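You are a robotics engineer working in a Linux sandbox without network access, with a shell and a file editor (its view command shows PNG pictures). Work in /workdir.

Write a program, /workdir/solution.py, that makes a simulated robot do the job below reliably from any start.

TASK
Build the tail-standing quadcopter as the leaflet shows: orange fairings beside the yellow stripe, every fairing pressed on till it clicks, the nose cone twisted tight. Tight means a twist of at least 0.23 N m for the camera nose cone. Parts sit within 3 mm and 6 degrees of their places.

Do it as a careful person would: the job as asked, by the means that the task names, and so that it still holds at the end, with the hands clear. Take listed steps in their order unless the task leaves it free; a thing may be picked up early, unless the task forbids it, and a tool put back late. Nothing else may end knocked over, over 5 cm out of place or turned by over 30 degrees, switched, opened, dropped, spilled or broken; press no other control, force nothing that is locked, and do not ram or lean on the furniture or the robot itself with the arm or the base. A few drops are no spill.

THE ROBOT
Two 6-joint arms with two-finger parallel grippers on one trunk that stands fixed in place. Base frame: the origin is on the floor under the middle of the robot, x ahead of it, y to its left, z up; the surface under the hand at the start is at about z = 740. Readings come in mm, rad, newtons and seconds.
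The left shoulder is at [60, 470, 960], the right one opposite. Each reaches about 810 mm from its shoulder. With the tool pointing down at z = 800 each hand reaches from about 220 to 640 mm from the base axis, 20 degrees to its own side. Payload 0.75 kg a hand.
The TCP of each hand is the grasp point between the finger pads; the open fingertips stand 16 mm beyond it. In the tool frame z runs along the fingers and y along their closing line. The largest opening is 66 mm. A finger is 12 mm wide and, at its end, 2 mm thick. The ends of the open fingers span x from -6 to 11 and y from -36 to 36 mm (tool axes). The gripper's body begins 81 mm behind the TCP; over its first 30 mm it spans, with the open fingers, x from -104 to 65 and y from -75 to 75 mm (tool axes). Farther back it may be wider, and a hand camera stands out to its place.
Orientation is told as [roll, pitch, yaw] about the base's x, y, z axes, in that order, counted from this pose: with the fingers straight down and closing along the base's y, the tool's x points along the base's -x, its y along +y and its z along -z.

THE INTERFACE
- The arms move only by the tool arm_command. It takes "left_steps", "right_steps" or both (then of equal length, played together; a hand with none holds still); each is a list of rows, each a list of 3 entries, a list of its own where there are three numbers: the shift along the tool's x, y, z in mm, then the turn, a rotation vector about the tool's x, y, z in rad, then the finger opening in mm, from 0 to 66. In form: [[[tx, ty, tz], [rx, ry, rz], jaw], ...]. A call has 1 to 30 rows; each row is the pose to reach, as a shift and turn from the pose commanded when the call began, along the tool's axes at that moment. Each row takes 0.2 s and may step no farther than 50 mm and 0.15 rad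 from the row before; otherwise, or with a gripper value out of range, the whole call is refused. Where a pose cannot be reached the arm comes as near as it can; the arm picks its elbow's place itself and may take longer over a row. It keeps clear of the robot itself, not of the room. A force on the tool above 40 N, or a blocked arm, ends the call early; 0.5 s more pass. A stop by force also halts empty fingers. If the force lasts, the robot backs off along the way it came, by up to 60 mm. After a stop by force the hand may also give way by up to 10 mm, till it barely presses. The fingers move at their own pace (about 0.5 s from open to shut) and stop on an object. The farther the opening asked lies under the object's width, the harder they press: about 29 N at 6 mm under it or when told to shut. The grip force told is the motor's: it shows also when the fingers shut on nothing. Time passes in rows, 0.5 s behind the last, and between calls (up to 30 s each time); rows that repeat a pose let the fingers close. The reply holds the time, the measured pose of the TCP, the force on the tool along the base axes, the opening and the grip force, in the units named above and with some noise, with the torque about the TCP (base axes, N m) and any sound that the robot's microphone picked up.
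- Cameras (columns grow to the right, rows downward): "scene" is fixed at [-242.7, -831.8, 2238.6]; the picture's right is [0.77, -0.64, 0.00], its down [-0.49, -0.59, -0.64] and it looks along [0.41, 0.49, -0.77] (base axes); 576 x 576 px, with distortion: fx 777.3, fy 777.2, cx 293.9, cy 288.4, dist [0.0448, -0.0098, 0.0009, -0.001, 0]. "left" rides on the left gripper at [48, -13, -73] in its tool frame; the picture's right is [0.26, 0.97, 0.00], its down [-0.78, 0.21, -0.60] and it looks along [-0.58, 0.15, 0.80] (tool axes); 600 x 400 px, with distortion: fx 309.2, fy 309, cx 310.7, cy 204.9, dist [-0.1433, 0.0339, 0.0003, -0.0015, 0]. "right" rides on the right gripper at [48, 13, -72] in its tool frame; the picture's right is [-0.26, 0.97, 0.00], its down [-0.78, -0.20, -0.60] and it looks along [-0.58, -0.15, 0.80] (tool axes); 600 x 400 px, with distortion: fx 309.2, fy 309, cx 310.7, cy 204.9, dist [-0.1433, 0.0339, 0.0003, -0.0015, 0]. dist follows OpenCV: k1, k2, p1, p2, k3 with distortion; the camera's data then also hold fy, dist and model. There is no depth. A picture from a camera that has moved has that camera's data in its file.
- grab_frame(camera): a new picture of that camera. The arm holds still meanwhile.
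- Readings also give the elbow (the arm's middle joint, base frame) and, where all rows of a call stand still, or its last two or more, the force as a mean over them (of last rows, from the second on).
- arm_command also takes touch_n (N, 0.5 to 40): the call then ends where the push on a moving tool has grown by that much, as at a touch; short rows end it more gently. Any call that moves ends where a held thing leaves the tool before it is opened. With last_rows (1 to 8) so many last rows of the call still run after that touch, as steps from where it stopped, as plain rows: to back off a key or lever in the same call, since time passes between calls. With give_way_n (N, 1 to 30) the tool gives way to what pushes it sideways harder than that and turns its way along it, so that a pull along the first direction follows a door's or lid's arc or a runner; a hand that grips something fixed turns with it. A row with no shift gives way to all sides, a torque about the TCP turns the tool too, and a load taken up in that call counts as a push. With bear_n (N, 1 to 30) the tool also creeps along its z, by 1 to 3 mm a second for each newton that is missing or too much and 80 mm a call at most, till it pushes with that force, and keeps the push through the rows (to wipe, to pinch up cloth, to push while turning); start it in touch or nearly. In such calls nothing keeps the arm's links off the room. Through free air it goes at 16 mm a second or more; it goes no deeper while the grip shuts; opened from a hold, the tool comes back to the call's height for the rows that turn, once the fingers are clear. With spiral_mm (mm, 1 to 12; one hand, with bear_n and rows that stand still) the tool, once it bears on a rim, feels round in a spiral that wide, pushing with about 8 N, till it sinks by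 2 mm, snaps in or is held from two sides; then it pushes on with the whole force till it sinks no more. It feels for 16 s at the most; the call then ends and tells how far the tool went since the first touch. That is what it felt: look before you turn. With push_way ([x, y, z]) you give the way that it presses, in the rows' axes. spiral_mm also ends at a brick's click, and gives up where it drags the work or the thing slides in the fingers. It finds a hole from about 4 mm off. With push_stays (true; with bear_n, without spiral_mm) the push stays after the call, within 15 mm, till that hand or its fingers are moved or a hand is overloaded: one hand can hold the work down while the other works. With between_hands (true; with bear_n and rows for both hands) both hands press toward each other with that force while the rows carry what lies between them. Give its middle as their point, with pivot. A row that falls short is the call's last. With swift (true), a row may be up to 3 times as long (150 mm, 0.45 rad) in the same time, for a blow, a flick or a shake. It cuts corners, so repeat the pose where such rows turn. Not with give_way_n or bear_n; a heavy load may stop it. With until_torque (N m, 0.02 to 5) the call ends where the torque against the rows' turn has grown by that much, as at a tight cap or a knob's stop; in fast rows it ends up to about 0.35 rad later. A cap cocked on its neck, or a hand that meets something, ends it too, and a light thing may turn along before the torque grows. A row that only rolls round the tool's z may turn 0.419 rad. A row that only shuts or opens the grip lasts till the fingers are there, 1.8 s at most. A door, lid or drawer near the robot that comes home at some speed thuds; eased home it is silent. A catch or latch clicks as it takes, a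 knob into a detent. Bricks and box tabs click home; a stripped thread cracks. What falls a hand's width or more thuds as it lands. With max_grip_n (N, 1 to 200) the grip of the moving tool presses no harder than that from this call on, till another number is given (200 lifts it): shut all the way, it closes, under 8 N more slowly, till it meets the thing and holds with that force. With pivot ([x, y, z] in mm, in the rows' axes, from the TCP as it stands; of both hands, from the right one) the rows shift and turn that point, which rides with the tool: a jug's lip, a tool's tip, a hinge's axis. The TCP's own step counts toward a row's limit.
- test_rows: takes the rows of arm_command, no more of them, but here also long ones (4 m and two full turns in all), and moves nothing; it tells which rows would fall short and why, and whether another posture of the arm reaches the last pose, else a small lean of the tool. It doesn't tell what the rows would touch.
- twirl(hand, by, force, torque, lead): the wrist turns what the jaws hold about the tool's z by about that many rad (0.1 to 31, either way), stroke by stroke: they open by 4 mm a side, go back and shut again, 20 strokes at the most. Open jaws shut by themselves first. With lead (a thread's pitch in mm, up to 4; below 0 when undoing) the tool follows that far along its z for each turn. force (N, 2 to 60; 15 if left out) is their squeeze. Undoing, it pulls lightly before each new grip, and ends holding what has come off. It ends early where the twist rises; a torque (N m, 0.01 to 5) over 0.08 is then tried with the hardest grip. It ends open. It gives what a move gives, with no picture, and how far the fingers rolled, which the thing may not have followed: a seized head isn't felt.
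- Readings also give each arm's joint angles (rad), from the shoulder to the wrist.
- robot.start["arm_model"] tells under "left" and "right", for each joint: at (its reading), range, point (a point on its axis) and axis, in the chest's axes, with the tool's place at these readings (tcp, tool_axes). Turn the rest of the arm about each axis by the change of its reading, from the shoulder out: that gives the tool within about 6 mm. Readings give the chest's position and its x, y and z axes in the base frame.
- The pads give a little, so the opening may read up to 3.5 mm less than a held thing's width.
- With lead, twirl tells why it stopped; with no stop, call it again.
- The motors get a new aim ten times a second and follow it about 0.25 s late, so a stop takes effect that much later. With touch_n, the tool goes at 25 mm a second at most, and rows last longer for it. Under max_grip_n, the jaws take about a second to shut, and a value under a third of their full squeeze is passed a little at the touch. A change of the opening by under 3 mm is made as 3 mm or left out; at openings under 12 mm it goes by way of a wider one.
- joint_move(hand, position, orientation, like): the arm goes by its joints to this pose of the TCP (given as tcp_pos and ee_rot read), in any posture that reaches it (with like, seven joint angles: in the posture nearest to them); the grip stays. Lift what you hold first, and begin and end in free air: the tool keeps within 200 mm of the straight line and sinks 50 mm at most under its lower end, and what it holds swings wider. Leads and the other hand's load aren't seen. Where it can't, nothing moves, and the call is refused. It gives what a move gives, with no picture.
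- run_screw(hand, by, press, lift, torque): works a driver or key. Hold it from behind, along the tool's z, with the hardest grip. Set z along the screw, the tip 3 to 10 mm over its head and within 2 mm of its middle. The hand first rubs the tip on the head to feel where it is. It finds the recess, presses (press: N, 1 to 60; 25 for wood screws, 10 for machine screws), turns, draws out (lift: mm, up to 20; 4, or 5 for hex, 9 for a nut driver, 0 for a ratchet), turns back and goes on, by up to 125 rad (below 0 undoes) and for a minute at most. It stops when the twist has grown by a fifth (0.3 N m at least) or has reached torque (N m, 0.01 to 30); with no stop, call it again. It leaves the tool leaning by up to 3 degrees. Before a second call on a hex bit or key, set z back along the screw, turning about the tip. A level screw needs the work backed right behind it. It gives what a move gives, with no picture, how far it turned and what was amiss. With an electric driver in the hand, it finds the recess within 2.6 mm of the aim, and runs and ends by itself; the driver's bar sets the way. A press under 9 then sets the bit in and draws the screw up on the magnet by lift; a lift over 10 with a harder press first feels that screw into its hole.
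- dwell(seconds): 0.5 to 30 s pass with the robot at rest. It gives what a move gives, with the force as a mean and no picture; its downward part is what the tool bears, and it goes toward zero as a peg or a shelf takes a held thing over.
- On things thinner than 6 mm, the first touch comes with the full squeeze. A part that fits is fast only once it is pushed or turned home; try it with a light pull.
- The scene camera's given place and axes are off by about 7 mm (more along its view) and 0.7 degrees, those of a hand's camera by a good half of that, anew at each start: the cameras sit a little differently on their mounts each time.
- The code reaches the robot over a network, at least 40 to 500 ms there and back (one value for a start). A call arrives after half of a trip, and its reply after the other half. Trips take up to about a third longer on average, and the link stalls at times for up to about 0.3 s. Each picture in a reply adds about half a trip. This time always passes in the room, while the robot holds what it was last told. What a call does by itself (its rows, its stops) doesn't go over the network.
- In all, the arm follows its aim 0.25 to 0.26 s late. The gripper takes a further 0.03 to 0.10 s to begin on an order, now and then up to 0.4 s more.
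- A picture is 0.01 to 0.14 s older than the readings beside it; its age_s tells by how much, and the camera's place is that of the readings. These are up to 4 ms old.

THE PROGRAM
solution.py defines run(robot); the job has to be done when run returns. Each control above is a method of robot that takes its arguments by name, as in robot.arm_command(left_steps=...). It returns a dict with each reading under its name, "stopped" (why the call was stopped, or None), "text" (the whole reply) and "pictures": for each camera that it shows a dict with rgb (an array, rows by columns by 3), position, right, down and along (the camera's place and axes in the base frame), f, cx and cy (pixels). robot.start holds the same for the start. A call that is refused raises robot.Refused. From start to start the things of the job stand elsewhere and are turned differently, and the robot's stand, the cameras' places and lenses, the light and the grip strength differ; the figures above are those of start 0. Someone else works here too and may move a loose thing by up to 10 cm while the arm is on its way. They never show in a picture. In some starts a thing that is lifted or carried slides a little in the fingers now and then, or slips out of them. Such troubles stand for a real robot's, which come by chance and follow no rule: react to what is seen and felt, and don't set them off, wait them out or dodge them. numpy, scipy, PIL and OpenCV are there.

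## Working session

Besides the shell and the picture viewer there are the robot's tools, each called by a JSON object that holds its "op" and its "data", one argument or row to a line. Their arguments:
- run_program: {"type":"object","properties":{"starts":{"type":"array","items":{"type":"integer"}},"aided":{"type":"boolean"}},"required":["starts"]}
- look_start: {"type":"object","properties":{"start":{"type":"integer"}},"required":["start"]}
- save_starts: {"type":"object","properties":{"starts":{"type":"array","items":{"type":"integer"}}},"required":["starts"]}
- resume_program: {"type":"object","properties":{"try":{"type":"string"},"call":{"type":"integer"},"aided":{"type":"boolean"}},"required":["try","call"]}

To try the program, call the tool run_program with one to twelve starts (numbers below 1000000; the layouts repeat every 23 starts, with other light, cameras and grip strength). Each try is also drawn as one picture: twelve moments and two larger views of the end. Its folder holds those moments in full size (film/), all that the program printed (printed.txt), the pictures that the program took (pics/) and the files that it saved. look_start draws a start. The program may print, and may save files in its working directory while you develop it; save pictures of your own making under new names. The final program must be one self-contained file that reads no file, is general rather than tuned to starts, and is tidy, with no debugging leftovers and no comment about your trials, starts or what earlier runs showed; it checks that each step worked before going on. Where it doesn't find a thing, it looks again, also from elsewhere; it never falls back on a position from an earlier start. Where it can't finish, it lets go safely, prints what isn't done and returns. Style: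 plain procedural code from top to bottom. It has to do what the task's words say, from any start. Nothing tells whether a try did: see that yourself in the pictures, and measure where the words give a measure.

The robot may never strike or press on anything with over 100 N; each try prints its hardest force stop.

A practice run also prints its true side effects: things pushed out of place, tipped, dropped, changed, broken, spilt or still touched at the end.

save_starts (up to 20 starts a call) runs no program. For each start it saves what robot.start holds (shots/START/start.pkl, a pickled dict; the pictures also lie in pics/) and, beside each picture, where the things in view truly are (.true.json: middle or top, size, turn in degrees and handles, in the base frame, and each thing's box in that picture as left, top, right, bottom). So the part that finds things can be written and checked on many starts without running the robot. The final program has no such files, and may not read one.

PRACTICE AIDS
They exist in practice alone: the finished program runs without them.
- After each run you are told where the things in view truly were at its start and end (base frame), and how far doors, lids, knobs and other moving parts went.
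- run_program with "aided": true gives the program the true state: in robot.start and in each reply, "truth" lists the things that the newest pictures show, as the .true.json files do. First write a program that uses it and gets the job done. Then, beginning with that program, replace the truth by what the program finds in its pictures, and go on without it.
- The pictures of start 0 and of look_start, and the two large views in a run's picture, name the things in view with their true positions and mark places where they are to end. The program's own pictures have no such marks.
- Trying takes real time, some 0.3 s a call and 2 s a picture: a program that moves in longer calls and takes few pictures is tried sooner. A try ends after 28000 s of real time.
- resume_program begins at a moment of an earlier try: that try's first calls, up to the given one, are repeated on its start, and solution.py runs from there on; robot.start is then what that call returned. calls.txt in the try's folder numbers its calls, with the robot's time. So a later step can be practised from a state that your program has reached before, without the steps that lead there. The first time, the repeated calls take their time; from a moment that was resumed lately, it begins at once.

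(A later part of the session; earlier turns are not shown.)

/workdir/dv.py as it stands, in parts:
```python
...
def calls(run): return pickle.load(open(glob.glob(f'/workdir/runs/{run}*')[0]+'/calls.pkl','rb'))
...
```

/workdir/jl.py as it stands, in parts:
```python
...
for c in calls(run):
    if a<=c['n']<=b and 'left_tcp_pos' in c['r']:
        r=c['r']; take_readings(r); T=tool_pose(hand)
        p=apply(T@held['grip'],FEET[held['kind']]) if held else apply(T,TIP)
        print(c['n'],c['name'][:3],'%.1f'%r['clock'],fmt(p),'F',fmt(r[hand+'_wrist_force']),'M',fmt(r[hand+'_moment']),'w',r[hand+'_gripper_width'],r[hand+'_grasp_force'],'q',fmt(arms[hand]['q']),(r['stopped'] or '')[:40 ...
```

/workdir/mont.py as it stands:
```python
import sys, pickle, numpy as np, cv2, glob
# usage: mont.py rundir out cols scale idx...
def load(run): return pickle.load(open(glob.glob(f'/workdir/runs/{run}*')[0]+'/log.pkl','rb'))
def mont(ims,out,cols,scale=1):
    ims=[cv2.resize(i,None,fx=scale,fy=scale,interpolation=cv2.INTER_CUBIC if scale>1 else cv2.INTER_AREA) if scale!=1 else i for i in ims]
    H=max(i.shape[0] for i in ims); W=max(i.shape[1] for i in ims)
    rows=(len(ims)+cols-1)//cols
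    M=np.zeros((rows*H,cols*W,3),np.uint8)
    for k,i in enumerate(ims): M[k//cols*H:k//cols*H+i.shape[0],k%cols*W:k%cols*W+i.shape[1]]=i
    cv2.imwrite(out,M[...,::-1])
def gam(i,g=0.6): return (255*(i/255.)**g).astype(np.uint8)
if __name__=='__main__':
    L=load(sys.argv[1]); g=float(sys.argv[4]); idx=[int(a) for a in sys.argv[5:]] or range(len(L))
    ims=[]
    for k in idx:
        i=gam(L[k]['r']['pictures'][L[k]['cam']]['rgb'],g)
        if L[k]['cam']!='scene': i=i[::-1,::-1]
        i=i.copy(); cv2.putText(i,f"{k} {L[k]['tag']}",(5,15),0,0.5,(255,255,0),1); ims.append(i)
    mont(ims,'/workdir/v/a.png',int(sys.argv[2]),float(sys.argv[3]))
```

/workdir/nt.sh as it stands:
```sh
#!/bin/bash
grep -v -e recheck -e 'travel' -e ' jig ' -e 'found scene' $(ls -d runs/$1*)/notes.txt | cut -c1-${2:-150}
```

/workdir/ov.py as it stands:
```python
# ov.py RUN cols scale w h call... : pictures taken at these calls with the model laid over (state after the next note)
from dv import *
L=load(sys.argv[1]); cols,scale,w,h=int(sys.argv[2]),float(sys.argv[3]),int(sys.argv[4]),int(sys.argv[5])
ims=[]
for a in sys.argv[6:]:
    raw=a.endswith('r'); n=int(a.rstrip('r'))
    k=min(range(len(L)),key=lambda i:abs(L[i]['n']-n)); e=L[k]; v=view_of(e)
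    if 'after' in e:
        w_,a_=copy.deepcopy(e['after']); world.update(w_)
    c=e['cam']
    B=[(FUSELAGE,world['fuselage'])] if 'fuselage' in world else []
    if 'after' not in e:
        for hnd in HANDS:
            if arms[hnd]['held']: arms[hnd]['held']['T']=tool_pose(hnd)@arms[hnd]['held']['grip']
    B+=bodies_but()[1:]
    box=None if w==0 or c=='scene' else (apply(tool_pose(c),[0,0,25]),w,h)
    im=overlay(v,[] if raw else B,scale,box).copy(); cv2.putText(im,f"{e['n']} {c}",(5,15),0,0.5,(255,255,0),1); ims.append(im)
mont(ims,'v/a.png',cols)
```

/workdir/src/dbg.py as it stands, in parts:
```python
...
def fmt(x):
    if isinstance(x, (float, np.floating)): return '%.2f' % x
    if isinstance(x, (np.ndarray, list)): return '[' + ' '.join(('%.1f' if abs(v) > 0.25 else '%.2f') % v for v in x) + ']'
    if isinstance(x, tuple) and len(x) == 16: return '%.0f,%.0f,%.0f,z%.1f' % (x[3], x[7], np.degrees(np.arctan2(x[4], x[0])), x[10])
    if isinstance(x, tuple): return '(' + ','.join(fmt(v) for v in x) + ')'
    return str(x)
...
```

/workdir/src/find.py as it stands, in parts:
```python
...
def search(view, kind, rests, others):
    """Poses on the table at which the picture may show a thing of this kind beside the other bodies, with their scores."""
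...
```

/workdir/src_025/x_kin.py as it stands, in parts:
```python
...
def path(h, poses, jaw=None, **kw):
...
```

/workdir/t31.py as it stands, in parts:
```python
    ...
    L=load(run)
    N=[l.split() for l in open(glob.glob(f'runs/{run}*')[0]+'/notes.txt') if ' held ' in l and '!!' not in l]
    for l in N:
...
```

View /workdir/v/a.png

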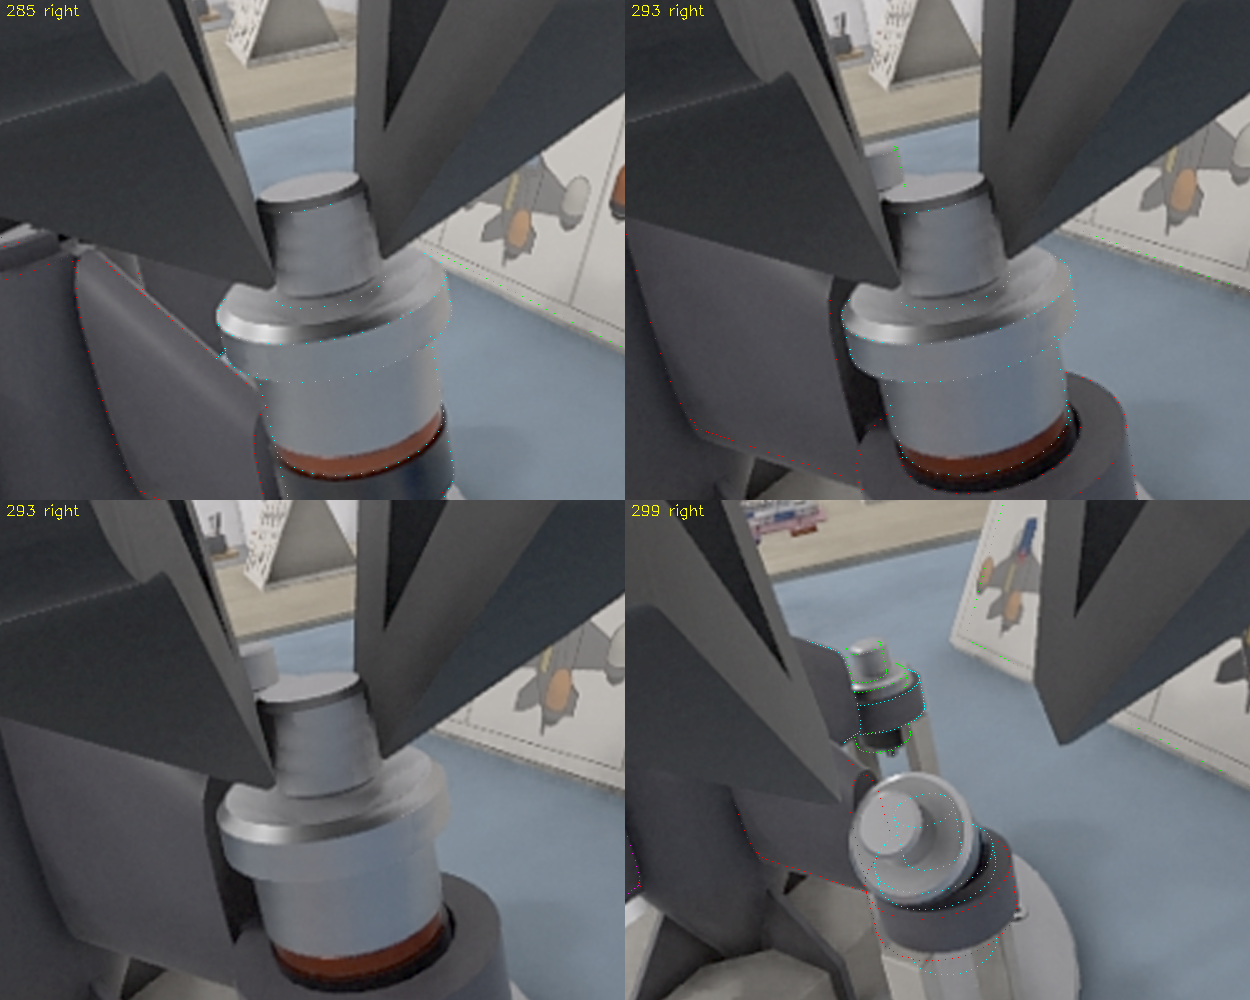

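```bash
cd /workdir && cat > r1.py <<'EOF'
from dv import *
import re
for d in sorted(glob.glob('runs/026_start*')):
    run=os.path.basename(d); C={c['n']:c for c in calls(run)}
    hand=None
    for l in open(d+'/notes.txt'):
        p=l.split()
        if p[1]=='MOVE': hand=p[3]; lean=p[6]
        if p[1]=='release' and re.search(sys.argv[1],p[2]):
            n=int(p[0]); a,b,c=C[n]['r'],C[n+1]['r'],C[n+2]['r']
            if hand+'_tcp_pos' not in a: a=C[n-1]['r']
            print(run[4:],n,p[2],lean,' '.join(p[3:]),'w',a[hand+'_gripper_width'],b[hand+'_gripper_width'],c[hand+'_gripper_width'],'f',b[hand+'_grasp_force'],'move',fmt(np.subtract(b[hand+'_tcp_pos'],a[hand+'_tcp_pos'])))
EOF
python3 r1.py 'ring|stand'
```

```text
start46 300 (ring,2) 12.00 [0.5 1.0 0.5] w 12.2 27.4 27.4 f 0.1 move [-0.10 -0.6 0.4]
start46 326 (ring,0) 51.00 [0.7 -1.1 -0.04] w 12.6 20.5 20.5 f 0.0 move [0.10 -1.1 -0.6]
start46 356 (ring,3) 40.00 [1.3 0.9 0.3] w 12.2 20.5 20.5 f 0.0 move [0.3 0.00 0.00]
start46 382 (ring,1) 40.00 [-0.5 1.3 0.4] w 12.2 20.5 20.5 f 0.0 move [-0.10 -0.7 0.00]
start46 407 (ring,2) 12.00 [2.0 0.14 0.5] w 12.2 27.4 27.4 f 0.1 move [0.10 -0.5 0.00]
start47 269 (ring,0) 51.00 [0.8 -1.6 -0.03] w 12.5 27.3 27.8 f 0.2 move [0.3 -0.5 -0.4]
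start47 296 (ring,3) 46.00 [-0.21 0.6 -0.08] w 12.2 26.7 27.3 f 30.4 move [0.6 -0.7 -3.9]
start47 408 (stand,1) 50.00 [2.5 -0.10 0.7] w 12.5 36.5 36.5 f 0.0 move [0.4 1.8 -5.7]
start47 574 (stand,0) 50.00 [0.3 2.8 -0.5] w 12.5 35.4 35.4 f 0.0 move [1.2 -0.5 -5.9]
start47 714 (ring,2) 40.00 [3.8 0.12 0.10] w 12.2 27.3 27.3 f 0.1 move [-0.4 0.7 -0.3]
start47 807 (ring,3) 46.00 [0.6 -0.3 0.23] w 12.5 20.3 20.3 f 0.0 move [1.8 -0.20 -0.20]
start47 833 (ring,2) 12.00 [-0.9 2.8 -0.22] w 12.5 27.3 27.3 f 0.0 move [-0.10 0.3 -2.3]
start49 337 (ring,1) 12.00 [0.5 -0.03 0.6] w 12.4 26.7 26.8 f 0.0 move [-0.5 0.10 -1.1]
start49 466 (stand,3) 56.00 [-1.3 0.6 -1.3] w 12.4 36.4 36.4 f 0.0 move [0.10 0.00 -0.20]
start49 505 (ring,1) 12.00 [2.2 2.1 0.9] w 12.4 27.4 27.4 f 0.1 move [1.2 0.7 -1.6]
start49 540 (ring,0) 56.00 [4.2 -3.6 0.03] w 12.4 20.4 20.4 f 0.0 move [-0.4 -0.8 -0.5]
start49 572 (ring,3) 33.00 [0.3 1.1 -1.5] w 12.2 27.2 27.2 f 0.0 move [-0.3 0.20 -1.6]
start49 624 (ring,1) 12.00 [2.1 0.3 0.5] w 12.7 26.5 26.6 f 0.0 move [0.6 1.2 -1.2]
start49 653 (ring,2) 12.00 [1.8 1.0 0.3] w 12.4 26.4 27.5 f 5.0 move [0.10 0.10 -2.8]
start50 265 (ring,0) 46.00 [1.3 -0.8 -0.10] w 12.5 20.3 20.3 f 0.0 move [0.6 -0.10 -0.10]
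start50 298 (ring,3) 40.00 [-1.6 -1.5 3.3] w 12.5 20.3 20.3 f 0.0 move [0.10 -0.10 -0.20]
start50 326 (ring,1) 40.00 [-1.0 0.08 2.0] w 12.5 20.3 20.3 f 0.2 move [-0.20 -0.5 -0.5]
start50 352 (ring,2) 12.00 [0.9 1.7 0.22] w 12.5 27.3 27.3 f 0.2 move [-0.4 -0.5 0.00]
start56 289 (ring,2) 12.00 [1.3 0.3 0.20] w 12.6 26.7 26.4 f 0.2 move [-0.9 -0.5 -3.9]
start56 315 (ring,0) 56.00 [0.25 -1.3 -0.12] w 12.3 25.2 26.4 f 1.9 move [0.20 -1.1 -1.0]
start56 394 (ring,2) 40.00 [1.0 1.2 0.14] w 12.3 27.6 27.0 f 0.2 move [-0.4 -0.10 -1.6]
start56 498 (ring,3) 46.00 [4.1 2.6 -0.16] w 12.3 27.3 27.6 f 0.1 move [-0.10 0.00 -1.1]
start56 591 (ring,2) 40.00 [0.6 2.1 0.08] w 12.3 26.4 27.6 f 5.7 move [-0.20 0.10 -1.2]
start56 620 (ring,1) 46.00 [1.8 4.5 -0.4] w 12.3 27.6 27.6 f 0.2 move [1.0 0.9 -0.6]
start56 656 (ring,2) 12.00 [0.4 3.2 0.7] w 12.3 27.3 27.3 f 0.2 move [-0.8 1.6 -1.0]
start58 312 (ring,0) 51.00 [1.2 -0.5 0.04] w 12.6 27.6 27.6 f 0.0 move [0.10 -0.10 0.00]
start58 360 (ring,3) 46.00 [0.8 1.2 0.15] w 12.3 20.4 20.4 f 0.0 move [0.3 1.4 -0.6]
start58 382 (ring,1) 46.00 [0.3 2.3 0.7] w 12.3 20.4 20.4 f 0.1 move [-0.10 0.10 0.00]
start58 421 (ring,2) 12.00 [-0.20 2.1 1.7] w 12.6 27.0 27.0 f 0.4 move [0.6 0.5 -2.8]
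start60 271 (ring,0) 51.00 [1.6 -0.9 -0.10] w 12.2 20.3 20.3 f 0.1 move [0.10 -0.5 -0.10]
start60 336 (ring,2) 40.00 [2.5 -0.3 0.3] w 12.2 27.3 27.3 f 0.0 move [-0.7 0.7 0.7]
start60 365 (ring,3) 46.00 [3.1 2.7 0.5] w 12.5 27.3 27.3 f 0.1 move [0.4 0.4 -0.3]
start60 394 (ring,1) 40.00 [1.4 0.6 0.3] w 12.2 20.6 20.3 f 0.5 move [0.20 0.3 -0.4]
start60 419 (ring,2) 12.00 [2.5 1.6 0.5] w 12.5 27.3 27.3 f 8.3 move [-0.6 -1.6 -4.5]
start62 276 (ring,0) 51.00 [0.3 -2.1 -0.25] w 12.5 20.4 20.4 f 0.0 move [-0.5 0.6 -0.3]
start62 333 (ring,3) 46.00 [0.7 -0.13 0.25] w 12.5 19.7 19.4 f 0.5 move [1.6 0.5 -1.6]
start62 356 (ring,1) 40.00 [0.18 1.9 -0.5] w 12.7 19.7 19.7 f 0.1 move [0.9 0.3 -0.10]
start62 378 (ring,2) 12.00 [2.1 2.3 0.09] w 12.7 27.1 26.6 f 1.5 move [-0.20 -0.10 -2.9]
start63 301 (ring,1) 12.00 [1.6 -0.7 0.3] w 12.4 27.6 27.6 f 2.4 move [-0.8 -1.0 -5.2]
start63 342 (ring,1) 12.00 [2.5 0.17 0.5] w 12.2 27.4 27.4 f 0.1 move [0.20 -0.10 -0.7]
start63 373 (ring,0) 56.00 [0.5 -1.4 -0.3] w 12.4 20.5 20.5 f 0.0 move [1.5 -0.4 -1.0]
start63 398 (ring,3) 33.00 [1.3 0.3 -0.09] w 12.4 26.7 26.7 f 0.3 move [0.20 -2.6 -5.0]
start63 422 (ring,1) 12.00 [1.9 0.16 1.0] w 12.4 26.7 26.7 f 0.3 move [-0.5 0.00 -4.7]
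start63 488 (stand,0) 56.00 [-0.10 -0.4 0.21] w 12.4 35.4 35.4 f 0.0 move [0.00 0.00 0.10]
start63 518 (ring,2) 12.00 [1.5 2.1 0.3] w 12.4 26.7 26.7 f 0.0 move [-0.20 0.7 -3.0]
start64 270 (ring,0) 51.00 [2.2 -1.8 -0.04] w 12.3 20.3 20.3 f 0.0 move [0.9 -0.5 -1.0]
start64 306 (ring,3) 40.00 [0.17 -1.3 3.4] w 12.5 20.5 20.5 f 0.1 move [0.8 0.4 -0.10]
start64 335 (ring,1) 40.00 [1.4 0.9 -0.00] w 12.3 20.5 20.3 f 0.4 move [0.6 1.5 -0.7]
start64 361 (ring,2) 12.00 [-0.7 1.3 0.5] w 12.3 27.4 27.4 f 0.6 move [-0.20 -0.3 -2.9]
```

```bash
cd /workdir && grep battery runs/026_start47/notes.txt | awk '$1<=366' | cut -c1-120; python3 ov.py 026_start47 2 1.0 0 0 276 278 342 351
```

```text
5 found scene battery [630.9 -169.0 739.7] [0.00 -0.00 1.0] 1.25 0.80
24 recheck battery [2.4 -0.4 -2.6 -0.12] 0.83 0.70 1.00
26 recheck battery [-2.0 -2.9 3.1 -0.20] 0.68 0.72 1.00
28 recheck battery [2.4 3.1 -1.3 0.17] 0.96 0.70 1.00
47 recheck battery [-4.3 2.0 0.8 -0.20] 0.61 0.53 0.59
55 recheck battery [-0.4 -1.6 1.2 -0.12] 0.94 0.72 0.86
81 recheck battery [-1.1 -3.0 -0.12 0.10] 0.99 0.52 0.54
160 recheck battery [-1.4 -7.7 0.7 -0.3] 0.68 0.74 0.99
162 recheck battery [1.2 -1.4 0.20 0.00] 0.70 0.78 0.87
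278 recheck battery [2.3 -1.5 -0.8 -0.05] 0.34 0.72 0.86
278 found right battery [653.8 -166.1 741.9] [0.00 -0.00 1.0] 1.01 0.69
308 recheck battery [3.2 -0.4 -2.7 0.00] 0.53 0.76 0.86
342 recheck battery [1.8 2.7 0.7 -0.04] 0.19 0.36 1.00
342 found right battery [661.7 -99.0 754.6] [-0.4 -0.9 0.00] 0.96 0.64
348 recheck battery [1.4 -9.5 0.16 -0.05] 0.56 0.71 0.93
349 MOVE battery right (table,570,-420,60,z1.0) 0.58 50.00 [663.1 -108.4 754.8]
351 recheck battery [-4.0 1.9 -1.0 0.05] 0.59 0.64 1.00
353 recheck battery [-2.5 4.3 -1.4 0.05] 0.61 0.66 1.00
356 gripped battery right 24.10 33.10
360 held battery [-0.4 -0.3 1.9 0.01 0.04 -0.01] 0.21 25.45
366 recheck battery [-3.2 2.9 -0.04 0.02] 0.32 0.43 1.00
366 found right battery [572.6 -407.9 751.2] [-0.5 -0.9 -0.00] 1.05 0.67
```

View /workdir/v/a.png

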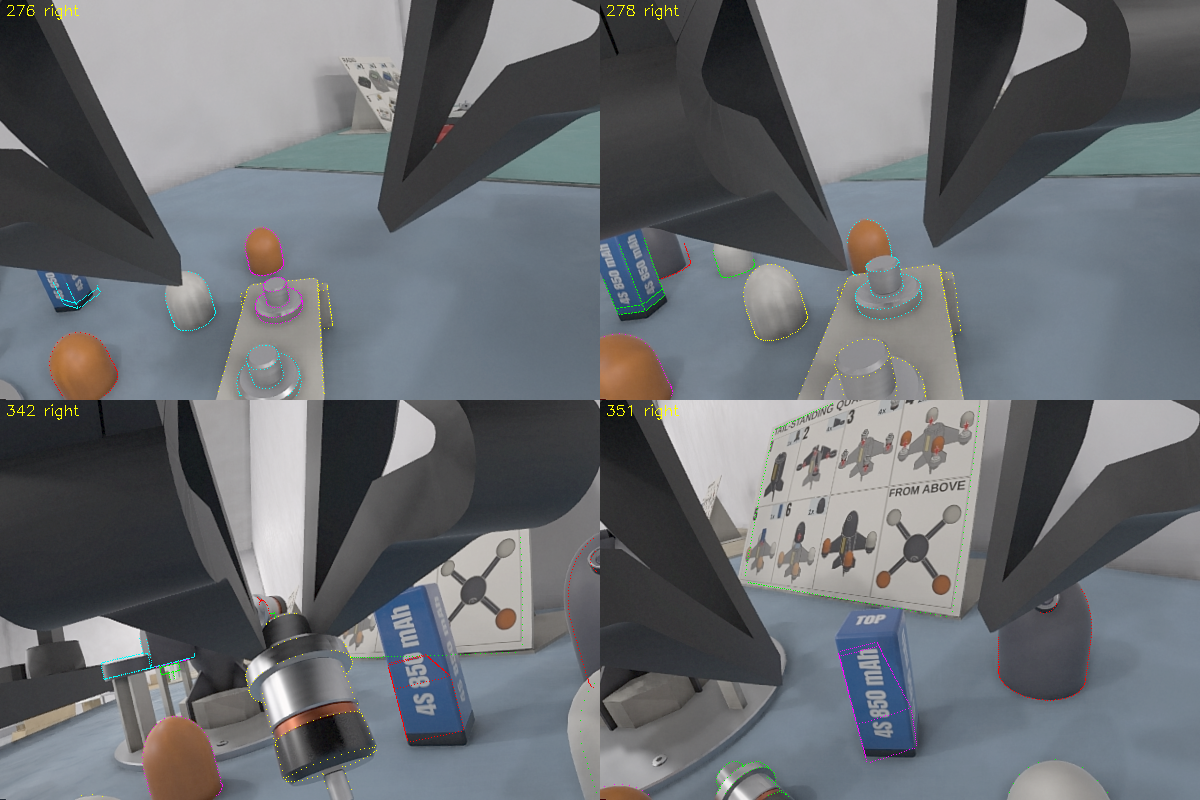

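```bash
cd /workdir && ./nt.sh 026_start49 | grep -E "MOVE|LOST|!!|found|set aside|not |replan|held up|fitted|no station|reconsid" | cut -c1-110 | head -120
```

```text
28 found right battery [681.2 -314.3 739.0] [-0.00 -0.00 1.0] 1.16 0.87
28 found right white [610.2 -487.9 740.1] [-0.00 0.00 1.0] 1.88 0.98
49 found left wing [505.1 192.6 739.9] [0.00 -0.00 1.0] 1.20 0.70
49 found left wing [499.2 301.7 740.3] [0.00 0.00 1.0] 1.05 0.81
83 found right battery [675.2 -310.2 739.2] [-0.00 -0.00 1.0] 1.20 0.84
108 MOVE wing right (slot,0) 0.21 30.00 [456.5 43.4 740.1]
138 fitted (slot,0) True True [-0.25 -0.4 -0.4 -0.00 0.00 0.00]
139 MOVE wing left (slot,3) 4.20 61.00 [514.0 124.3 739.9]
202 fitted (slot,3) True True [-0.5 1.1 -0.9 0.00 0.00 0.00]
203 MOVE wing left (table,515,120,60,z1.0) 3.02 0.00 [504.1 191.9 740.6]
222 MOVE wing left (slot,1) 0.48 38.00 [515.6 120.9 740.2]
263 fitted (slot,1) True True [0.07 0.4 0.11 -0.00 0.00 -0.00]
264 MOVE wing left (table,295,-60,-90,z1.0) 2.54 10.00 [500.0 298.5 740.0]
282 MOVE wing right (slot,2) 0.02 10.00 [296.2 -59.9 740.1]
314 fitted (slot,2) True True [0.6 1.2 0.4 -0.00 0.00 0.00]
315 MOVE motor right (ring,1) 4.35 12.00 [498.6 -411.0 777.8]
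340 fitted (ring,1) True True [0.11 1.5 -0.3 0.00 -0.00 3.0]
341 MOVE motor left (ring,0) 1.70 62.00 [466.5 -38.7 816.8]
385 held up [2.8 -6.0 13.0] 5.40
388 held up [2.5 -6.2 12.5] 8.69
391 held up [2.6 -6.1 12.2] 8.99
393 set aside (ring,0) 0.99
404 held up [3.2 -8.1 14.6] 7.71
408 held up [1.5 -6.4 14.2] 9.06
410 held up [1.2 -6.2 13.9] 9.09
412 set aside (ring,0) 1.09
414 not placeable
414 no station
414 set aside (table,571,118,-108,z0.9) 1.00
422 found left battery [678.8 -315.2 739.9] [-0.00 0.00 1.0] 1.13 0.90
422 found left motor [588.3 103.1 753.9] [0.8 -0.6 0.14] 0.98 0.58
423 MOVE motor left (table,295,-125,90,z0.1) 4.19 105.00 [588.3 103.1 753.9]
443 MOVE motor right (stand,3) 0.57 56.00 [295.3 -126.4 753.7]
469 fitted (stand,3) True True [-1.0 1.2 -0.7 -0.00 -0.00 0.7]
470 MOVE motor right (ring,1) 4.10 12.00 [507.7 -250.3 778.2]
508 fitted (ring,1) True True [1.1 2.3 -0.8 0.00 0.00 0.4]
509 MOVE motor left (ring,0) 1.50 56.00 [467.4 -38.9 816.3]
543 fitted (ring,0) True True [3.2 -2.1 -0.11 -0.00 0.00 0.8]
544 MOVE motor right (ring,3) 0.47 33.00 [504.5 -304.2 778.2]
575 fitted (ring,3) True True [-0.8 -0.12 -1.5 0.00 -0.00 -0.3]
576 MOVE motor right (ring,1) 0.05 12.00 [499.6 -358.3 778.2]
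578 found right battery [678.1 -310.3 739.2] [0.00 0.00 1.0] 1.25 0.79
578 found right cone [749.1 -320.2 739.0] [-0.00 -0.00 1.0] 1.25 0.82
597 held up [2.1 2.6 11.0] 8.23
599 held up [1.7 2.3 4.3] 5.81
601 held up [1.7 2.5 4.0] 6.99
603 set aside (ring,1) 0.33
627 fitted (ring,1) True True [0.15 -0.7 -0.6 0.00 -0.00 2.0]
628 MOVE motor right (ring,2) 0.03 12.00 [496.7 -411.9 777.8]
656 fitted (ring,2) True True [0.8 0.7 -0.3 -0.00 0.00 2.4]
657 MOVE white right (table,295,-120,0,z1.0) 0.43 24.00 [648.6 -235.0 739.6]
676 MOVE white right (table,295,-180,0,z1.0) 0.22 12.00 [295.7 -121.6 739.6]
694 MOVE white right (table,295,-180,0,z1.0) 0.22 12.00 [295.3 -180.9 740.1]
711 MOVE white right (table,295,-180,0,z1.0) 0.22 12.00 [296.0 -181.4 740.0]
729 MOVE white right (table,295,-180,0,z1.0) 0.22 12.00 [296.2 -180.0 739.9]
747 MOVE white right (table,295,-180,0,z1.0) 0.22 12.00 [294.9 -180.2 739.8]
765 MOVE white right (table,295,-180,0,z1.0) 0.22 12.00 [296.3 -180.3 740.0]
784 MOVE white right (table,295,-180,0,z1.0) 0.22 12.00 [295.9 -180.3 739.9]
801 MOVE white right (table,295,-180,0,z1.0) 0.22 12.00 [296.8 -181.1 739.8]
819 MOVE white right (table,295,-180,0,z1.0) 0.22 12.00 [296.0 -181.4 739.8]
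837 MOVE white right (table,295,-180,0,z1.0) 0.22 12.00 [295.8 -180.2 739.7]
856 MOVE white right (table,295,-180,0,z1.0) 0.22 12.00 [295.5 -181.3 739.9]
874 MOVE white right (table,295,-180,0,z1.0) 0.22 12.00 [296.9 -180.8 739.8]
892 MOVE white right (table,295,-180,0,z1.0) 0.22 12.00 [295.2 -180.7 739.8]
910 MOVE white right (table,295,-180,0,z1.0) 0.22 12.00 [295.7 -181.0 739.9]
928 MOVE white right (table,295,-180,0,z1.0) 0.22 12.00 [296.3 -180.0 739.8]
946 MOVE white right (table,295,-180,0,z1.0) 0.22 12.00 [295.8 -181.7 740.0]
964 MOVE white right (table,295,-180,0,z1.0) 0.22 12.00 [295.3 -179.7 739.9]
984 MOVE white right (table,295,-180,0,z1.0) 0.22 12.00 [295.8 -180.4 740.2]
1003 MOVE white right (table,295,-180,0,z1.0) 0.22 12.00 [295.8 -180.1 740.0]
1020 MOVE white right (table,295,-180,0,z1.0) 0.22 12.00 [294.9 -180.0 740.1]
1037 MOVE white right (table,295,-180,0,z1.0) 0.22 12.00 [295.4 -180.0 740.0]
```

```bash
cd /workdir && ./nt.sh 026_start49 | awk '($1>=139 && $1<=202) || ($1>=341 && $1<=414) || ($1>=509 && $1<=543)|| ($1>=576 && $1<=627)' | cut -c1-120; grep -E "fuselage|stripe| jig" runs/026_start49/notes.txt | head -32
```

```text
139 CP 13 open 288.90
139 MOVE wing left (slot,3) 4.20 61.00 [514.0 124.3 739.9]
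147 hover 2 [0.9 -0.17 1.1]
148 gripped wing left 11.60 30.30
151 held wing [-0.6 0.4 0.00 0.01 -0.00 0.01] 0.78 155.07
151 fuselage [-0.9 0.01 -0.03] 1.00 6.00
160 hover 8 [-0.22 -1.4 1.8]
163 held wing [-0.19 -0.08 -0.07 -0.00 -0.00 -0.00] 0.81 154.42
163 fuselage [0.14 -0.09 0.3] 0.61 60.64
163 probe (slot,3) 0 [2.2 -2.2 64.8] [3.7 -6.8 5.1]
171 hover 6 [-0.01 0.6 0.9]
173 held wing [-6.1 -0.3 -0.11 -0.01 0.09 0.00] 0.84 168.79
173 fuselage [-0.14 -0.6 0.19] 0.94 15.91
173 probe (slot,3) 0 [-4.7 -0.14 71.3] [-3.0 6.9 5.4]
183 hover 8 [-0.5 -0.9 -0.03]
186 held wing [-0.18 -0.07 -0.11 -0.00 -0.00 0.00] 0.78 154.18
186 fuselage [0.4 0.6 0.4] 0.48 47.83
186 probe (slot,3) 0 [0.6 -1.0 62.9] [-2.4 5.5 5.1]
191 hover 3 [-0.5 0.3 0.16]
194 held wing [-0.15 -0.08 -0.09 -0.00 -0.00 0.00] 0.82 150.29
194 fuselage [0.5 -0.19 0.5] 0.59 82.06
194 probe (slot,3) 0 [-0.7 -0.6 56.7] [1.3 -0.10 3.5]
196 release (slot,3) [-0.6 -0.06 31.6]
202 seated wing (slot,3) [-0.5 1.1 -0.9 0.00] 0.65 0.93 0.92
202 fitted (slot,3) True True [-0.5 1.1 -0.9 0.00 0.00 0.00]
341 CP 9 open 673.40
341 MOVE motor left (ring,0) 1.70 62.00 [466.5 -38.7 816.8]
344 seated motor (ring,1) [0.7 1.2 0.9 3.0] 0.72 0.89 0.35
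346 seated motor (ring,1) [0.4 1.5 0.8 3.0] 0.68 0.84 0.36
350 hover 3 [0.09 1.1 0.03]
351 gripped motor left 12.40 29.70
354 held motor [0.3 0.4 -0.6 0.02 -0.03 -0.00] 0.65 109.90
354 seated wing (slot,0) [0.01 1.1 0.6 -0.01] 0.54 0.99 0.69
361 hover 6 [0.00 -0.5 -0.6]
363 held motor [0.06 0.10 -0.01 0.00 -0.00 -0.00] 0.61 100.55
363 seated wing (slot,0) [-0.03 0.9 0.8 0.03] 0.80 1.00 0.69
363 probe (ring,0) 0 [-0.3 -5.5 23.9] [-8.6 6.3 4.7]
373 hover 8 [1.0 -0.3 1.1]
375 held motor [-0.25 -0.3 0.06 -0.02 0.02 0.00] 0.60 97.34
375 seated wing (slot,0) [0.3 0.6 0.7 0.05] 0.73 1.00 0.72
375 probe (ring,0) 0 [-0.09 -1.6 22.7] [1.0 0.10 5.5]
380 hover 3 [0.11 0.5 -0.13]
382 held motor [-0.3 0.06 -0.06 -0.00 0.01 0.00] 0.61 77.80
382 seated wing (slot,0) [0.3 0.8 0.7 0.06] 0.69 0.98 0.68
382 probe (ring,0) 0 [0.5 -0.6 16.8] [-11.2 8.9 4.1]
382 ring off 4.25
383 ring off 2.13
384 ring off -0.36
385 held up [2.8 -6.0 13.0] 5.40
386 ring off -1.22
387 ring off -1.08
388 held up [2.5 -6.2 12.5] 8.69
389 ring off -1.22
390 ring off -1.05
391 held up [2.6 -6.1 12.2] 8.99
393 set aside (ring,0) 0.99
395 held motor [-1.7 -1.9 0.3 -0.11 0.11 -0.00] 0.72 125.03
395 seated wing (slot,0) [-0.11 0.5 1.2 0.06] 0.54 0.99 0.68
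398 hover 2 [-0.5 0.3 -1.1]
401 held motor [-0.02 -0.08 0.01 0.00 0.00 0.00] 0.80 105.37
401 seated wing (slot,0) [-0.09 0.7 0.4 0.06] 0.73 0.99 0.71
401 probe (ring,0) 0 [-0.07 -0.6 15.9] [-10.5 7.6 4.9]
401 ring off 4.48
402 ring off 2.98
403 ring off -0.42
404 held up [3.2 -8.1 14.6] 7.71
405 ring off -2.77
406 ring off -1.57
407 ring off -0.16
408 held up [1.5 -6.4 14.2] 9.06
409 ring off 0.20
410 held up [1.2 -6.2 13.9] 9.09
412 set aside (ring,0) 1.09
414 held motor [-2.3 -2.3 0.4 -0.14 0.14 0.00] 0.60 93.44
414 seated wing (slot,0) [0.9 0.4 1.9 0.05] 0.52 0.99 0.71
414 not placeable
414 no station
414 set aside (table,571,118,-108,z0.9) 1.00
509 CP 9 open 995.30
509 MOVE motor left (ring,0) 1.50 56.00 [467.4 -38.9 816.3]
512 seated motor (ring,1) [1.3 2.2 0.9 0.4] 0.69 0.94 0.34
514 seated motor (ring,1) [1.0 2.3 0.7 0.4] 0.73 0.92 0.35
519 hover 4 [-2.1 0.17 -1.2]
520 gripped motor left 12.50 30.50
523 held motor [0.3 -0.22 -1.4 -0.00 -0.01 0.00] 0.59 102.83
523 seated wing (slot,0) [0.3 0.5 0.8 0.05] 0.61 0.98 0.74
532 hover 8 [1.2 0.13 3.4]
535 held motor [0.04 -0.01 0.04 -0.01 0.00 -0.00] 0.66 90.61
535 seated wing (slot,0) [0.19 0.22 0.7 0.05] 0.66 1.00 0.66
535 probe (ring,0) 0 [0.7 -0.6 15.4] [-0.8 0.4 2.8]
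535 ring off 3.39
536 ring off 1.64
537 ring off 1.11
538 ring off -0.55
540 release (ring,0) [4.2 -3.6 0.03]
543 seated motor (ring,0) [3.2 -2.1 -0.11 0.8] 0.77 0.95 0.34
543 fitted (ring,0) True True [3.2 -2.1 -0.11 -0.00 0.00 0.8]
576 CP 8 open 1126.80
576 MOVE motor right (ring,1) 0.05 12.00 [499.6 -358.3 778.2]
578 found right battery [678.1 -310.3 739.2] [0.00 0.00 1.0] 1.25 0.79
578 found right cone [749.1 -320.2 739.0] [-0.00 -0.00 1.0] 1.25 0.82
578 seated motor (stand,2) [0.3 -0.02 -0.5 0.00] 0.41 1.00 0.34
580 seated motor (stand,2) [0.23 0.16 -0.22 0.00] 0.44 1.00 0.34
582 hover 1 [0.5 0.22 -0.8]
583 gripped motor right 12.70 30.10
586 held motor [-0.03 0.05 1.0 0.03 -0.00 -0.00] 0.56 82.20
586 seated wing (slot,1) [0.8 0.3 -0.9 0.02] 0.72 0.82 0.34
592 hover 5 [0.02 0.6 0.4]
594 held motor [0.00 -0.15 0.17 -0.00 -0.00 -0.00] 0.66 75.91
594 probe (ring,1) 0 [0.17 0.8 16.0] [2.6 2.6 2.6]
594 ring off 2.16
595 ring off 2.44
596 ring off 0.59
597 held up [2.1 2.6 11.0] 8.23
598 ring off 0.94
599 held up [1.7 2.3 4.3] 5.81
600 ring off 0.91
601 held up [1.7 2.5 4.0] 6.99
603 set aside (ring,1) 0.33
605 held motor [0.05 -0.11 -0.3 -0.02 -0.01 0.00] 0.51 76.49
605 seated wing (slot,1) [1.1 0.8 -0.3 0.01] 0.74 0.83 0.35
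613 hover 7 [0.3 -0.10 -0.3]
615 held motor [-0.04 -0.09 -0.01 -0.01 0.01 0.00] 0.59 87.64
615 probe (ring,1) 0 [-0.25 -2.0 23.6] [6.5 7.7 11.7]
619 hover 2 [0.5 -0.20 -0.4]
621 held motor [-0.01 0.3 0.21 0.04 -0.00 -0.00] 0.65 75.14
621 probe (ring,1) 0 [-1.3 -0.14 16.0] [1.2 1.0 2.4]
621 ring off -0.14
624 release (ring,1) [2.1 0.3 0.5]
627 seated motor (ring,1) [0.15 -0.7 -0.6 2.0] 0.76 1.00 0.34
627 fitted (ring,1) True True [0.15 -0.7 -0.6 0.00 -0.00 2.0]
5 scene jig [536.7 -115.1 743.6] 0.01 0.82 0.59
7 jig right 36.77 0.79 814.25
9 jig right 9.99 0.73 889.82
11 jig right 3.36 0.75 934.27
13 jig right 1.50 0.78 915.27
15 jig right 1.01 0.75 890.90
18 jig right 0.81 0.75 947.86
20 jig right 0.79 0.73 877.31
22 jig right 0.76 0.77 909.88
31 jig left 39.35 0.81 844.45
33 jig left 8.84 0.84 1036.49
36 jig left 3.57 0.79 927.64
38 jig left 1.26 0.81 895.19
40 jig left 0.92 0.76 855.16
42 jig left 0.82 0.80 931.55
44 jig left 0.78 0.81 969.13
47 jig left 0.78 0.78 920.21
53 stripe [141.5 -150.0 -50.0 -220.0]
118 fuselage [0.10 0.3 0.08] 0.77 111.45
130 fuselage [-0.10 0.06 0.3] 0.62 113.14
151 fuselage [-0.9 0.01 -0.03] 1.00 6.00
163 fuselage [0.14 -0.09 0.3] 0.61 60.64
173 fuselage [-0.14 -0.6 0.19] 0.94 15.91
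186 fuselage [0.4 0.6 0.4] 0.48 47.83
194 fuselage [0.5 -0.19 0.5] 0.59 82.06
234 fuselage [-0.16 0.05 0.05] 0.84 260.38
246 fuselage [0.5 -0.7 0.5] 0.83 258.63
254 fuselage [0.4 -1.0 0.5] 0.98 185.19
295 fuselage [-0.02 -0.4 0.3] 0.86 316.90
306 fuselage [-0.5 -0.3 0.23] 0.95 148.00
```

```bash
cd /workdir && for s in 46 50 56 58; do echo "== $s"; ./nt.sh 026_start$s | grep -E "MOVE|LOST|!! [^ ]|found [lr]|set aside|not |replan|held up|fitted.*False|no station|reconsid|stroke" | cut -c1-100 | sed 's/0\.00/0/g' | awk '{ if ($2=="MOVE" && $5 !~ /table/) printf "%s:%s%s%s ", $1, substr($3,1,1), substr($4,1,1), $5; else print "\n" $0 }' | grep -v '^$'; done
```

```text
== 46
23 found right cone [688.8 -297.3 738.7] [-0 0 1.0] 1.59 0.82
23 found right white [627.7 -385.3 739.8] [-0 0 1.0] 1.89 0.97
49 found left wing [492.6 411.9 740.0] [0 -0 1.0] 1.38 0.76
49 found left wing [365.8 332.5 740.3] [0 -0 1.0] 1.19 0.70
52 MOVE wing left (table,350,120,30,z1.0) 3.02 0 [366.3 332.7 740.3]
69:wr(slot,0) 97:wl(slot,3) 
160 MOVE wing left (table,570,360,90,z1.0) 2.71 0 [491.7 411.8 740.7]
180:wl(slot,1) 
207 MOVE wing left (table,295,-60,-90,z1.0) 2.89 10 [525.0 115.1 740.1]
226:wr(slot,2) 260:ml(ring,0) 269:mr(ring,2) 304:ml(ring,0) 330:mr(ring,3) 
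333 found right battery [686.3 -202.2 740.6] [0 0 1.0] 0.99 0.66
360:mr(ring,1) 
379 held up [-1.1 1.7 9.5] 4.82
386:mr(ring,2) 
411 MOVE white right (table,295,-180,0,z1.0) 5.24 12.00 [629.2 -389.8 739.6]
429:wl(cap,0) 471:wr(cap,3) 498:or(cap,1) 
600 set aside (table,350,180,0,z1.0) 1.09
610:ol(cap,1) 635:or(cap,2) 
641 found right battery [681.1 -196.5 742.0] [-0 -0 1.0] 0.88 0.55
668:br(bay,0) 
687 held up [0.4 1.5 28.3] 5.04
694:cr(nose,0) 
745 stroke left 0.14 28.14 131.81
766 stroke right 1.06 -5.48 132.17
== 50
23 found right battery [637.9 -116.1 737.3] [-0 -0 1.0] 1.29 0.86
51 MOVE wing left (table,350,120,30,z1.0) 2.89 0 [427.8 178.4 740.4]
68:wr(slot,0) 105:wl(slot,3) 148:wl(slot,1) 
184 MOVE wing left (table,295,60,-90,z1.0) 2.58 0 [471.5 397.5 740.2]
201:wr(slot,2) 237:ml(ring,0) 269:mr(ring,3) 
296 held up [-1.8 -1.3 5.5] 6.32
302:mr(ring,1) 330:mr(ring,2) 
356 MOVE white right (table,295,0,0,z1.0) 5.44 12.00 [624.3 -237.1 740.4]
376:wl(cap,0) 476:wr(cap,3) 502:or(cap,1) 529:or(cap,2) 555:br(bay,0) 
577 held up [1.5 1.6 30.5] 10.47
583:cr(nose,0) 
643 stroke right 0.19 28.28 132.25
664 stroke right 1.01 -2.46 131.48
== 56
28 found right wing [549.3 127.4 740.2] [-0 0 1.0] 0.93 0.53
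49 found left wing [557.9 138.9 740.7] [0 -0 1.0] 1.43 0.68
51 found left wing [501.9 393.5 740.2] [0 -0 1.0] 1.41 0.74
51 found left wing [392.2 286.5 740.3] [0 -0 1.0] 1.38 0.83
57 MOVE wing left (table,350,120,30,z1.0) 2.88 0 [501.2 392.5 739.9]
77:wr(slot,0) 128:wl(slot,3) 
161 MOVE wing left (table,570,360,90,z1.0) 2.70 0 [391.9 285.7 740.4]
180:wl(slot,1) 
182 found left battery [702.3 -128.5 740.5] [0 0 1.0] 1.30 0.93
182 found left cone [713.3 -220.0 740.2] [0 -0 1.0] 0.95 0.82
213 MOVE wing left (table,295,-60,-60,z1.0) 2.61 10 [578.1 211.5 741.1]
231:wr(slot,2) 266:mr(ring,2) 293:ml(ring,0) 319:mr(ring,3) 
372 held up [2.2 4.8 12.2] 8.08
375 held up [2.7 5.8 11.5] 8.21
380 held up [2.0 4.7 11.4] 8.70
382 set aside (ring,2) 0.61
398:mr(ring,3) 
424 held up [2.9 5.7 11.7] 8.83
426 held up [3.3 6.3 11.0] 8.47
431 held up [2.9 5.6 10.1] 8.58
433 set aside (ring,3) 0.58
471 held up [2.0 4.8 10.4] 8.28
473 held up [2.6 5.6 10.0] 8.69
479 held up [2.5 5.3 10.3] 9.03
481 set aside (ring,3) 0.49
502:mr(ring,1) 
569 held up [5.2 2.6 10.1] 8.59
571 held up [5.5 2.6 10.0] 8.88
573 held up [5.9 2.9 9.9] 8.79
575 set aside (ring,2) 0.63
595:mr(ring,1) 626:mr(ring,2) 
660 MOVE white right (table,295,-180,0,z1.0) 3.69 12.00 [511.2 -146.1 740.8]
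677:wl(cap,0) 708:wr(cap,3) 
737 MOVE orange right (table,295,-60,0,z1.0) 2.56 12.00 [584.5 -246.8 739.7]
754:ol(cap,1) 786:or(cap,2) 
790 found right leaflet [801.3 519.9 740.7] [0 -0 1.0] 0.99 0.56
815:br(bay,0) 822:br(bay,0) 850:cr(nose,0) 
905 stroke left 0.17 38.85 132.01
925 stroke left 0.78 -0.53 131.18
== 58
46 found left wing [449.0 111.8 740.2] [0 -0 1.0] 1.32 0.81
51 MOVE battery right (table,295,60,0,z1.0) 0.34 33.00 [650.3 -156.4 739.5]
71:wr(slot,0) 
73 replan wing [0.9 1.5 -0.4 0 -0 -0.01] inf
75 MOVE wing left (table,350,180,60,z1.0) 4.18 0 [448.5 379.2 739.7]
95:wr(slot,0) 126:wl(slot,3) 171:wl(slot,1) 
204 MOVE wing left (table,295,-60,-90,z1.0) 2.63 10 [508.2 224.8 740.4]
223:wr(slot,2) 268:ml(ring,0) 
271 replan motor [2.2 -0.18 -0.8 -0 0 0.01] inf
273:ml(ring,0) 280:ml(ring,0) 287:ml(ring,0) 316:mr(ring,3) 
321 not sighted motor
323:mr(ring,3) 364:mr(ring,1) 386:mr(ring,2) 
388 found right white [712.5 -318.1 740.1] [0 -0 1.0] 1.65 0.76
425 MOVE white right (table,295,-120,0,z1.0) 4.27 12.00 [580.9 -232.1 740.1]
444:wl(cap,0) 472:wr(cap,3) 506:or(cap,1) 552:or(cap,2) 583:br(bay,0) 
585 found right battery [292.9 59.7 738.1] [0 -0 1.0] 0.96 0.54
585 not sighted battery
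587:br(bay,0) 
616 MOVE cone right (table,570,-180,60,z1.0) 10.87 56.00 [755.0 -170.4 741.1]
623 MOVE cone right (table,570,-180,60,z1.0) 9.77 62.00 [754.3 -174.2 740.1]
630 MOVE cone right (table,570,-180,60,z1.0) 10.60 62.00 [754.9 -174.9 741.7]
632 replan cone [-0.09 1.0 -1.8 -0.01 0.01 3.0] inf
634 MOVE cone right (table,570,-300,90,z1.0) 11.60 62.00 [754.8 -173.9 739.9]
636 replan cone [-1.1 1.1 -0.3 0 -0 -3.0] inf
638 MOVE cone right (table,570,-180,60,z1.0) 13.54 62.00 [753.7 -172.8 739.6]
645 MOVE cone right (table,570,-180,60,z1.0) 14.40 56.00 [753.4 -171.1 741.3]
647 replan cone [1.2 -2.3 -2.3 -0 -0 -0.04] inf
649 MOVE cone right (table,570,-180,60,z1.0) 15.55 62.00 [754.6 -173.4 739.0]
656 MOVE cone right (table,570,-180,60,z1.0) 14.73 62.00 [753.4 -171.2 741.3]
```

```bash
cd /workdir && for s in 60 62 63 64; do echo "== $s"; ./nt.sh 026_start$s | grep -E "MOVE|LOST|!! [^ ]|found [lr]|set aside|not |replan|held up|fitted.*False|no station|reconsid|stroke" | cut -c1-130 | sed 's/0\.00/0/g' | awk '{ if ($2=="MOVE" && $5 !~ /table/) printf "%s:%s%s%s ", $1, substr($3,1,1), substr($4,1,1), $5; else print "\n" $0 }' | grep -v '^$'; done
```

```text
== 60
24 found right cone [678.4 -287.9 738.6] [-0 0 1.0] 1.61 0.77
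49 found left wing [430.8 299.0 740.1] [-0 0 1.0] 1.42 0.70
52 MOVE wing left (table,350,120,30,z1.0) 2.92 0 [492.8 233.5 739.5]
72:wr(slot,0) 115:wl(slot,3) 
149 MOVE wing left (table,350,0,-150,z1.0) 2.68 0 [527.6 171.0 740.3]
172:wl(slot,1) 
203 MOVE wing left (table,295,0,-90,z1.0) 2.58 0 [543.5 301.3 740.8]
222:wr(slot,2) 249:ml(ring,0) 275:mr(ring,3) 
309 held up [2.1 4.0 10.9] 8.05
311 held up [2.0 4.3 10.8] 8.90
313 held up [2.2 4.5 10.7] 8.80
315 set aside (ring,2) 0.62
340:mr(ring,3) 369:mr(ring,1) 398:mr(ring,2) 
423 MOVE white right (table,295,-60,0,z1.0) 5.46 12.00 [597.8 -221.2 740.6]
440:wl(cap,0) 489:wr(cap,3) 520:or(cap,1) 527:or(cap,1) 557:or(cap,2) 582:br(bay,0) 
586 found right cone [673.2 -281.6 739.9] [-0 -0 1.0] 0.92 0.63
651:cr(nose,0) 
653 replan cone [0.5 -0.5 0.08 0 0 -0.5] inf
655:cr(nose,0) 
709 stroke left 0.19 34.60 131.79
727 stroke left 0.75 0.09 130.99
== 62
53 found right battery [633.0 -135.8 740.6] [-0 0 1.0] 0.86 0.49
54 MOVE wing left (table,295,120,90,z1.0) 3.94 0 [458.7 426.5 739.6]
72:wr(slot,0) 121:wl(slot,3) 166:wl(slot,1) 
195 MOVE wing left (table,295,0,-90,z1.0) 2.60 0 [459.5 281.3 739.7]
212:wr(slot,2) 247:ml(ring,0) 280:mr(ring,3) 
325 held up [1.8 0.9 10.8] 8.95
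337:mr(ring,1) 360:mr(ring,2) 
382 MOVE white right (table,295,-180,0,z1.0) 5.18 12.00 [575.8 -237.4 739.2]
400:wl(cap,0) 473:wr(cap,3) 500:or(cap,1) 524:or(cap,2) 550:br(bay,0) 575:cr(nose,0) 582:cr(nose,0) 
584 replan cone [-0.16 0.8 -1.3 -0 0 0] inf
586:cr(nose,0) 
634 stroke right 0.17 34.17 132.33
660 stroke left 1.00 -10.24 130.44
== 63
28 found right battery [670.2 -275.4 740.0] [-0 0 1.0] 1.22 0.77
52 MOVE white right (table,295,-60,0,z1.0) 2.69 24.00 [660.8 -206.6 739.9]
73:wr(slot,0) 
104 MOVE wing left (table,570,480,-90,z1.0) 5.64 0 [423.6 292.1 739.5]
122:wl(slot,3) 
157 !! stopped in row 4 (left hand): the force on the tool passed its limit at 60 N (the readings are from after the  
159 !! stopped in row 3 (left hand): the force on the tool passed its limit at 52 N (the readings are from after the  
162 !! stopped in row 4 (left hand): the held thing left the tool; the commanded pose is now the measured one 
167 MOVE wing left (table,515,120,60,z1.0) 2.97 0 [480.6 141.3 739.4]
187:wl(slot,1) 
190 found left white [293.1 -61.5 739.5] [0 -0 1.0] 1.55 0.75
234 MOVE wing left (table,295,60,-30,z1.0) 2.53 0 [380.7 217.5 739.6]
251:wr(slot,2) 281:mr(ring,1) 
283 found right orange [532.2 -426.5 738.5] [-0 0 1.0] 1.75 0.95
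310 fitted (ring,1) False True [0 0 0 0 0 2.0]
311:mr(ring,1) 
337 held up [4.8 2.6 10.9] 8.01
346:ml(ring,0) 377:mr(ring,3) 402:mr(ring,1) 
432 found left motor [423.0 71.3 754.5] [0.8 0.6 0.14] 1.06 0.56
433 MOVE motor left (table,300,63,-150,z0.1) 4.08 75.00 [423.0 71.3 754.5]
451 MOVE motor right (table,300,-477,-150,z0.1) 4.12 75.00 [300.6 63.5 753.8]
471:mr(stand,0) 492:mr(ring,2) 522:wl(cap,0) 551:wr(cap,3) 584:or(cap,1) 
606 not placeable
607 set aside (table,405,60,0,z1.0) 0.83
617:or(cap,1) 647:or(cap,2) 672:br(bay,0) 
674 found right battery [668.2 -269.2 737.6] [-0 0 1.0] 1.37 0.87
674 not sighted battery
676:br(bay,0) 701:cr(nose,0) 
748 stroke right 0.19 28.86 132.46
773 stroke right 0.75 -10.50 131.59
== 64
51 MOVE wing left (table,350,120,30,z1.0) 2.80 0 [412.9 228.7 739.6]
68:wr(slot,0) 101:wl(slot,3) 144:wl(slot,1) 
147 replan wing [-1.0 5.3 0.12 -0 -0 -0.07] inf
149 MOVE wing left (table,515,180,60,z1.0) 2.77 10 [531.9 155.2 740.6]
167:wl(slot,1) 
195 MOVE wing left (table,295,60,-90,z1.0) 3.08 0 [428.7 384.0 740.5]
214:wr(slot,2) 242:ml(ring,0) 
245 found left battery [648.2 -214.8 740.3] [0 -0 1.0] 1.19 0.86
245 found left orange [599.1 -322.4 740.0] [-0 0 1.0] 1.26 1.00
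245 found left cone [760.5 -236.8 739.6] [0 0 1.0] 1.37 0.91
245 found left white [580.5 -256.1 757.7] [-0.8 0.5 0] 1.58 0.86
245 found left white [676.3 -351.1 739.8] [-0 -0 1.0] 1.20 0.51
274 MOVE white right (table,295,180,0,z1.0) 4.91 62.00 [580.5 -256.1 757.7]
278 found right white [564.6 -245.6 740.4] [-0 0 1.0] 1.88 0.96
278 not sighted white
280:mr(ring,3) 
304 held up [1.6 0.14 10.0] 5.58
310:mr(ring,1) 339:mr(ring,2) 
365 MOVE white right (table,295,-180,0,z1.0) 5.27 12.00 [564.5 -245.7 740.5]
382:wl(cap,0) 412:wr(cap,3) 454:or(cap,1) 484:or(cap,2) 512:br(bay,0) 553:cr(nose,0) 
581 fitted (nose,0) True False [1.7 -0.04 3.5 -0 0 1.8]
582:cr(nose,0) 
620 fitted (nose,0) True False [-0.14 0.8 3.1 -0 0 -1.6]
621:cr(nose,0) 
681 stroke left 0.17 36.12 131.96
705 stroke left 0.78 -10.77 130.84
```

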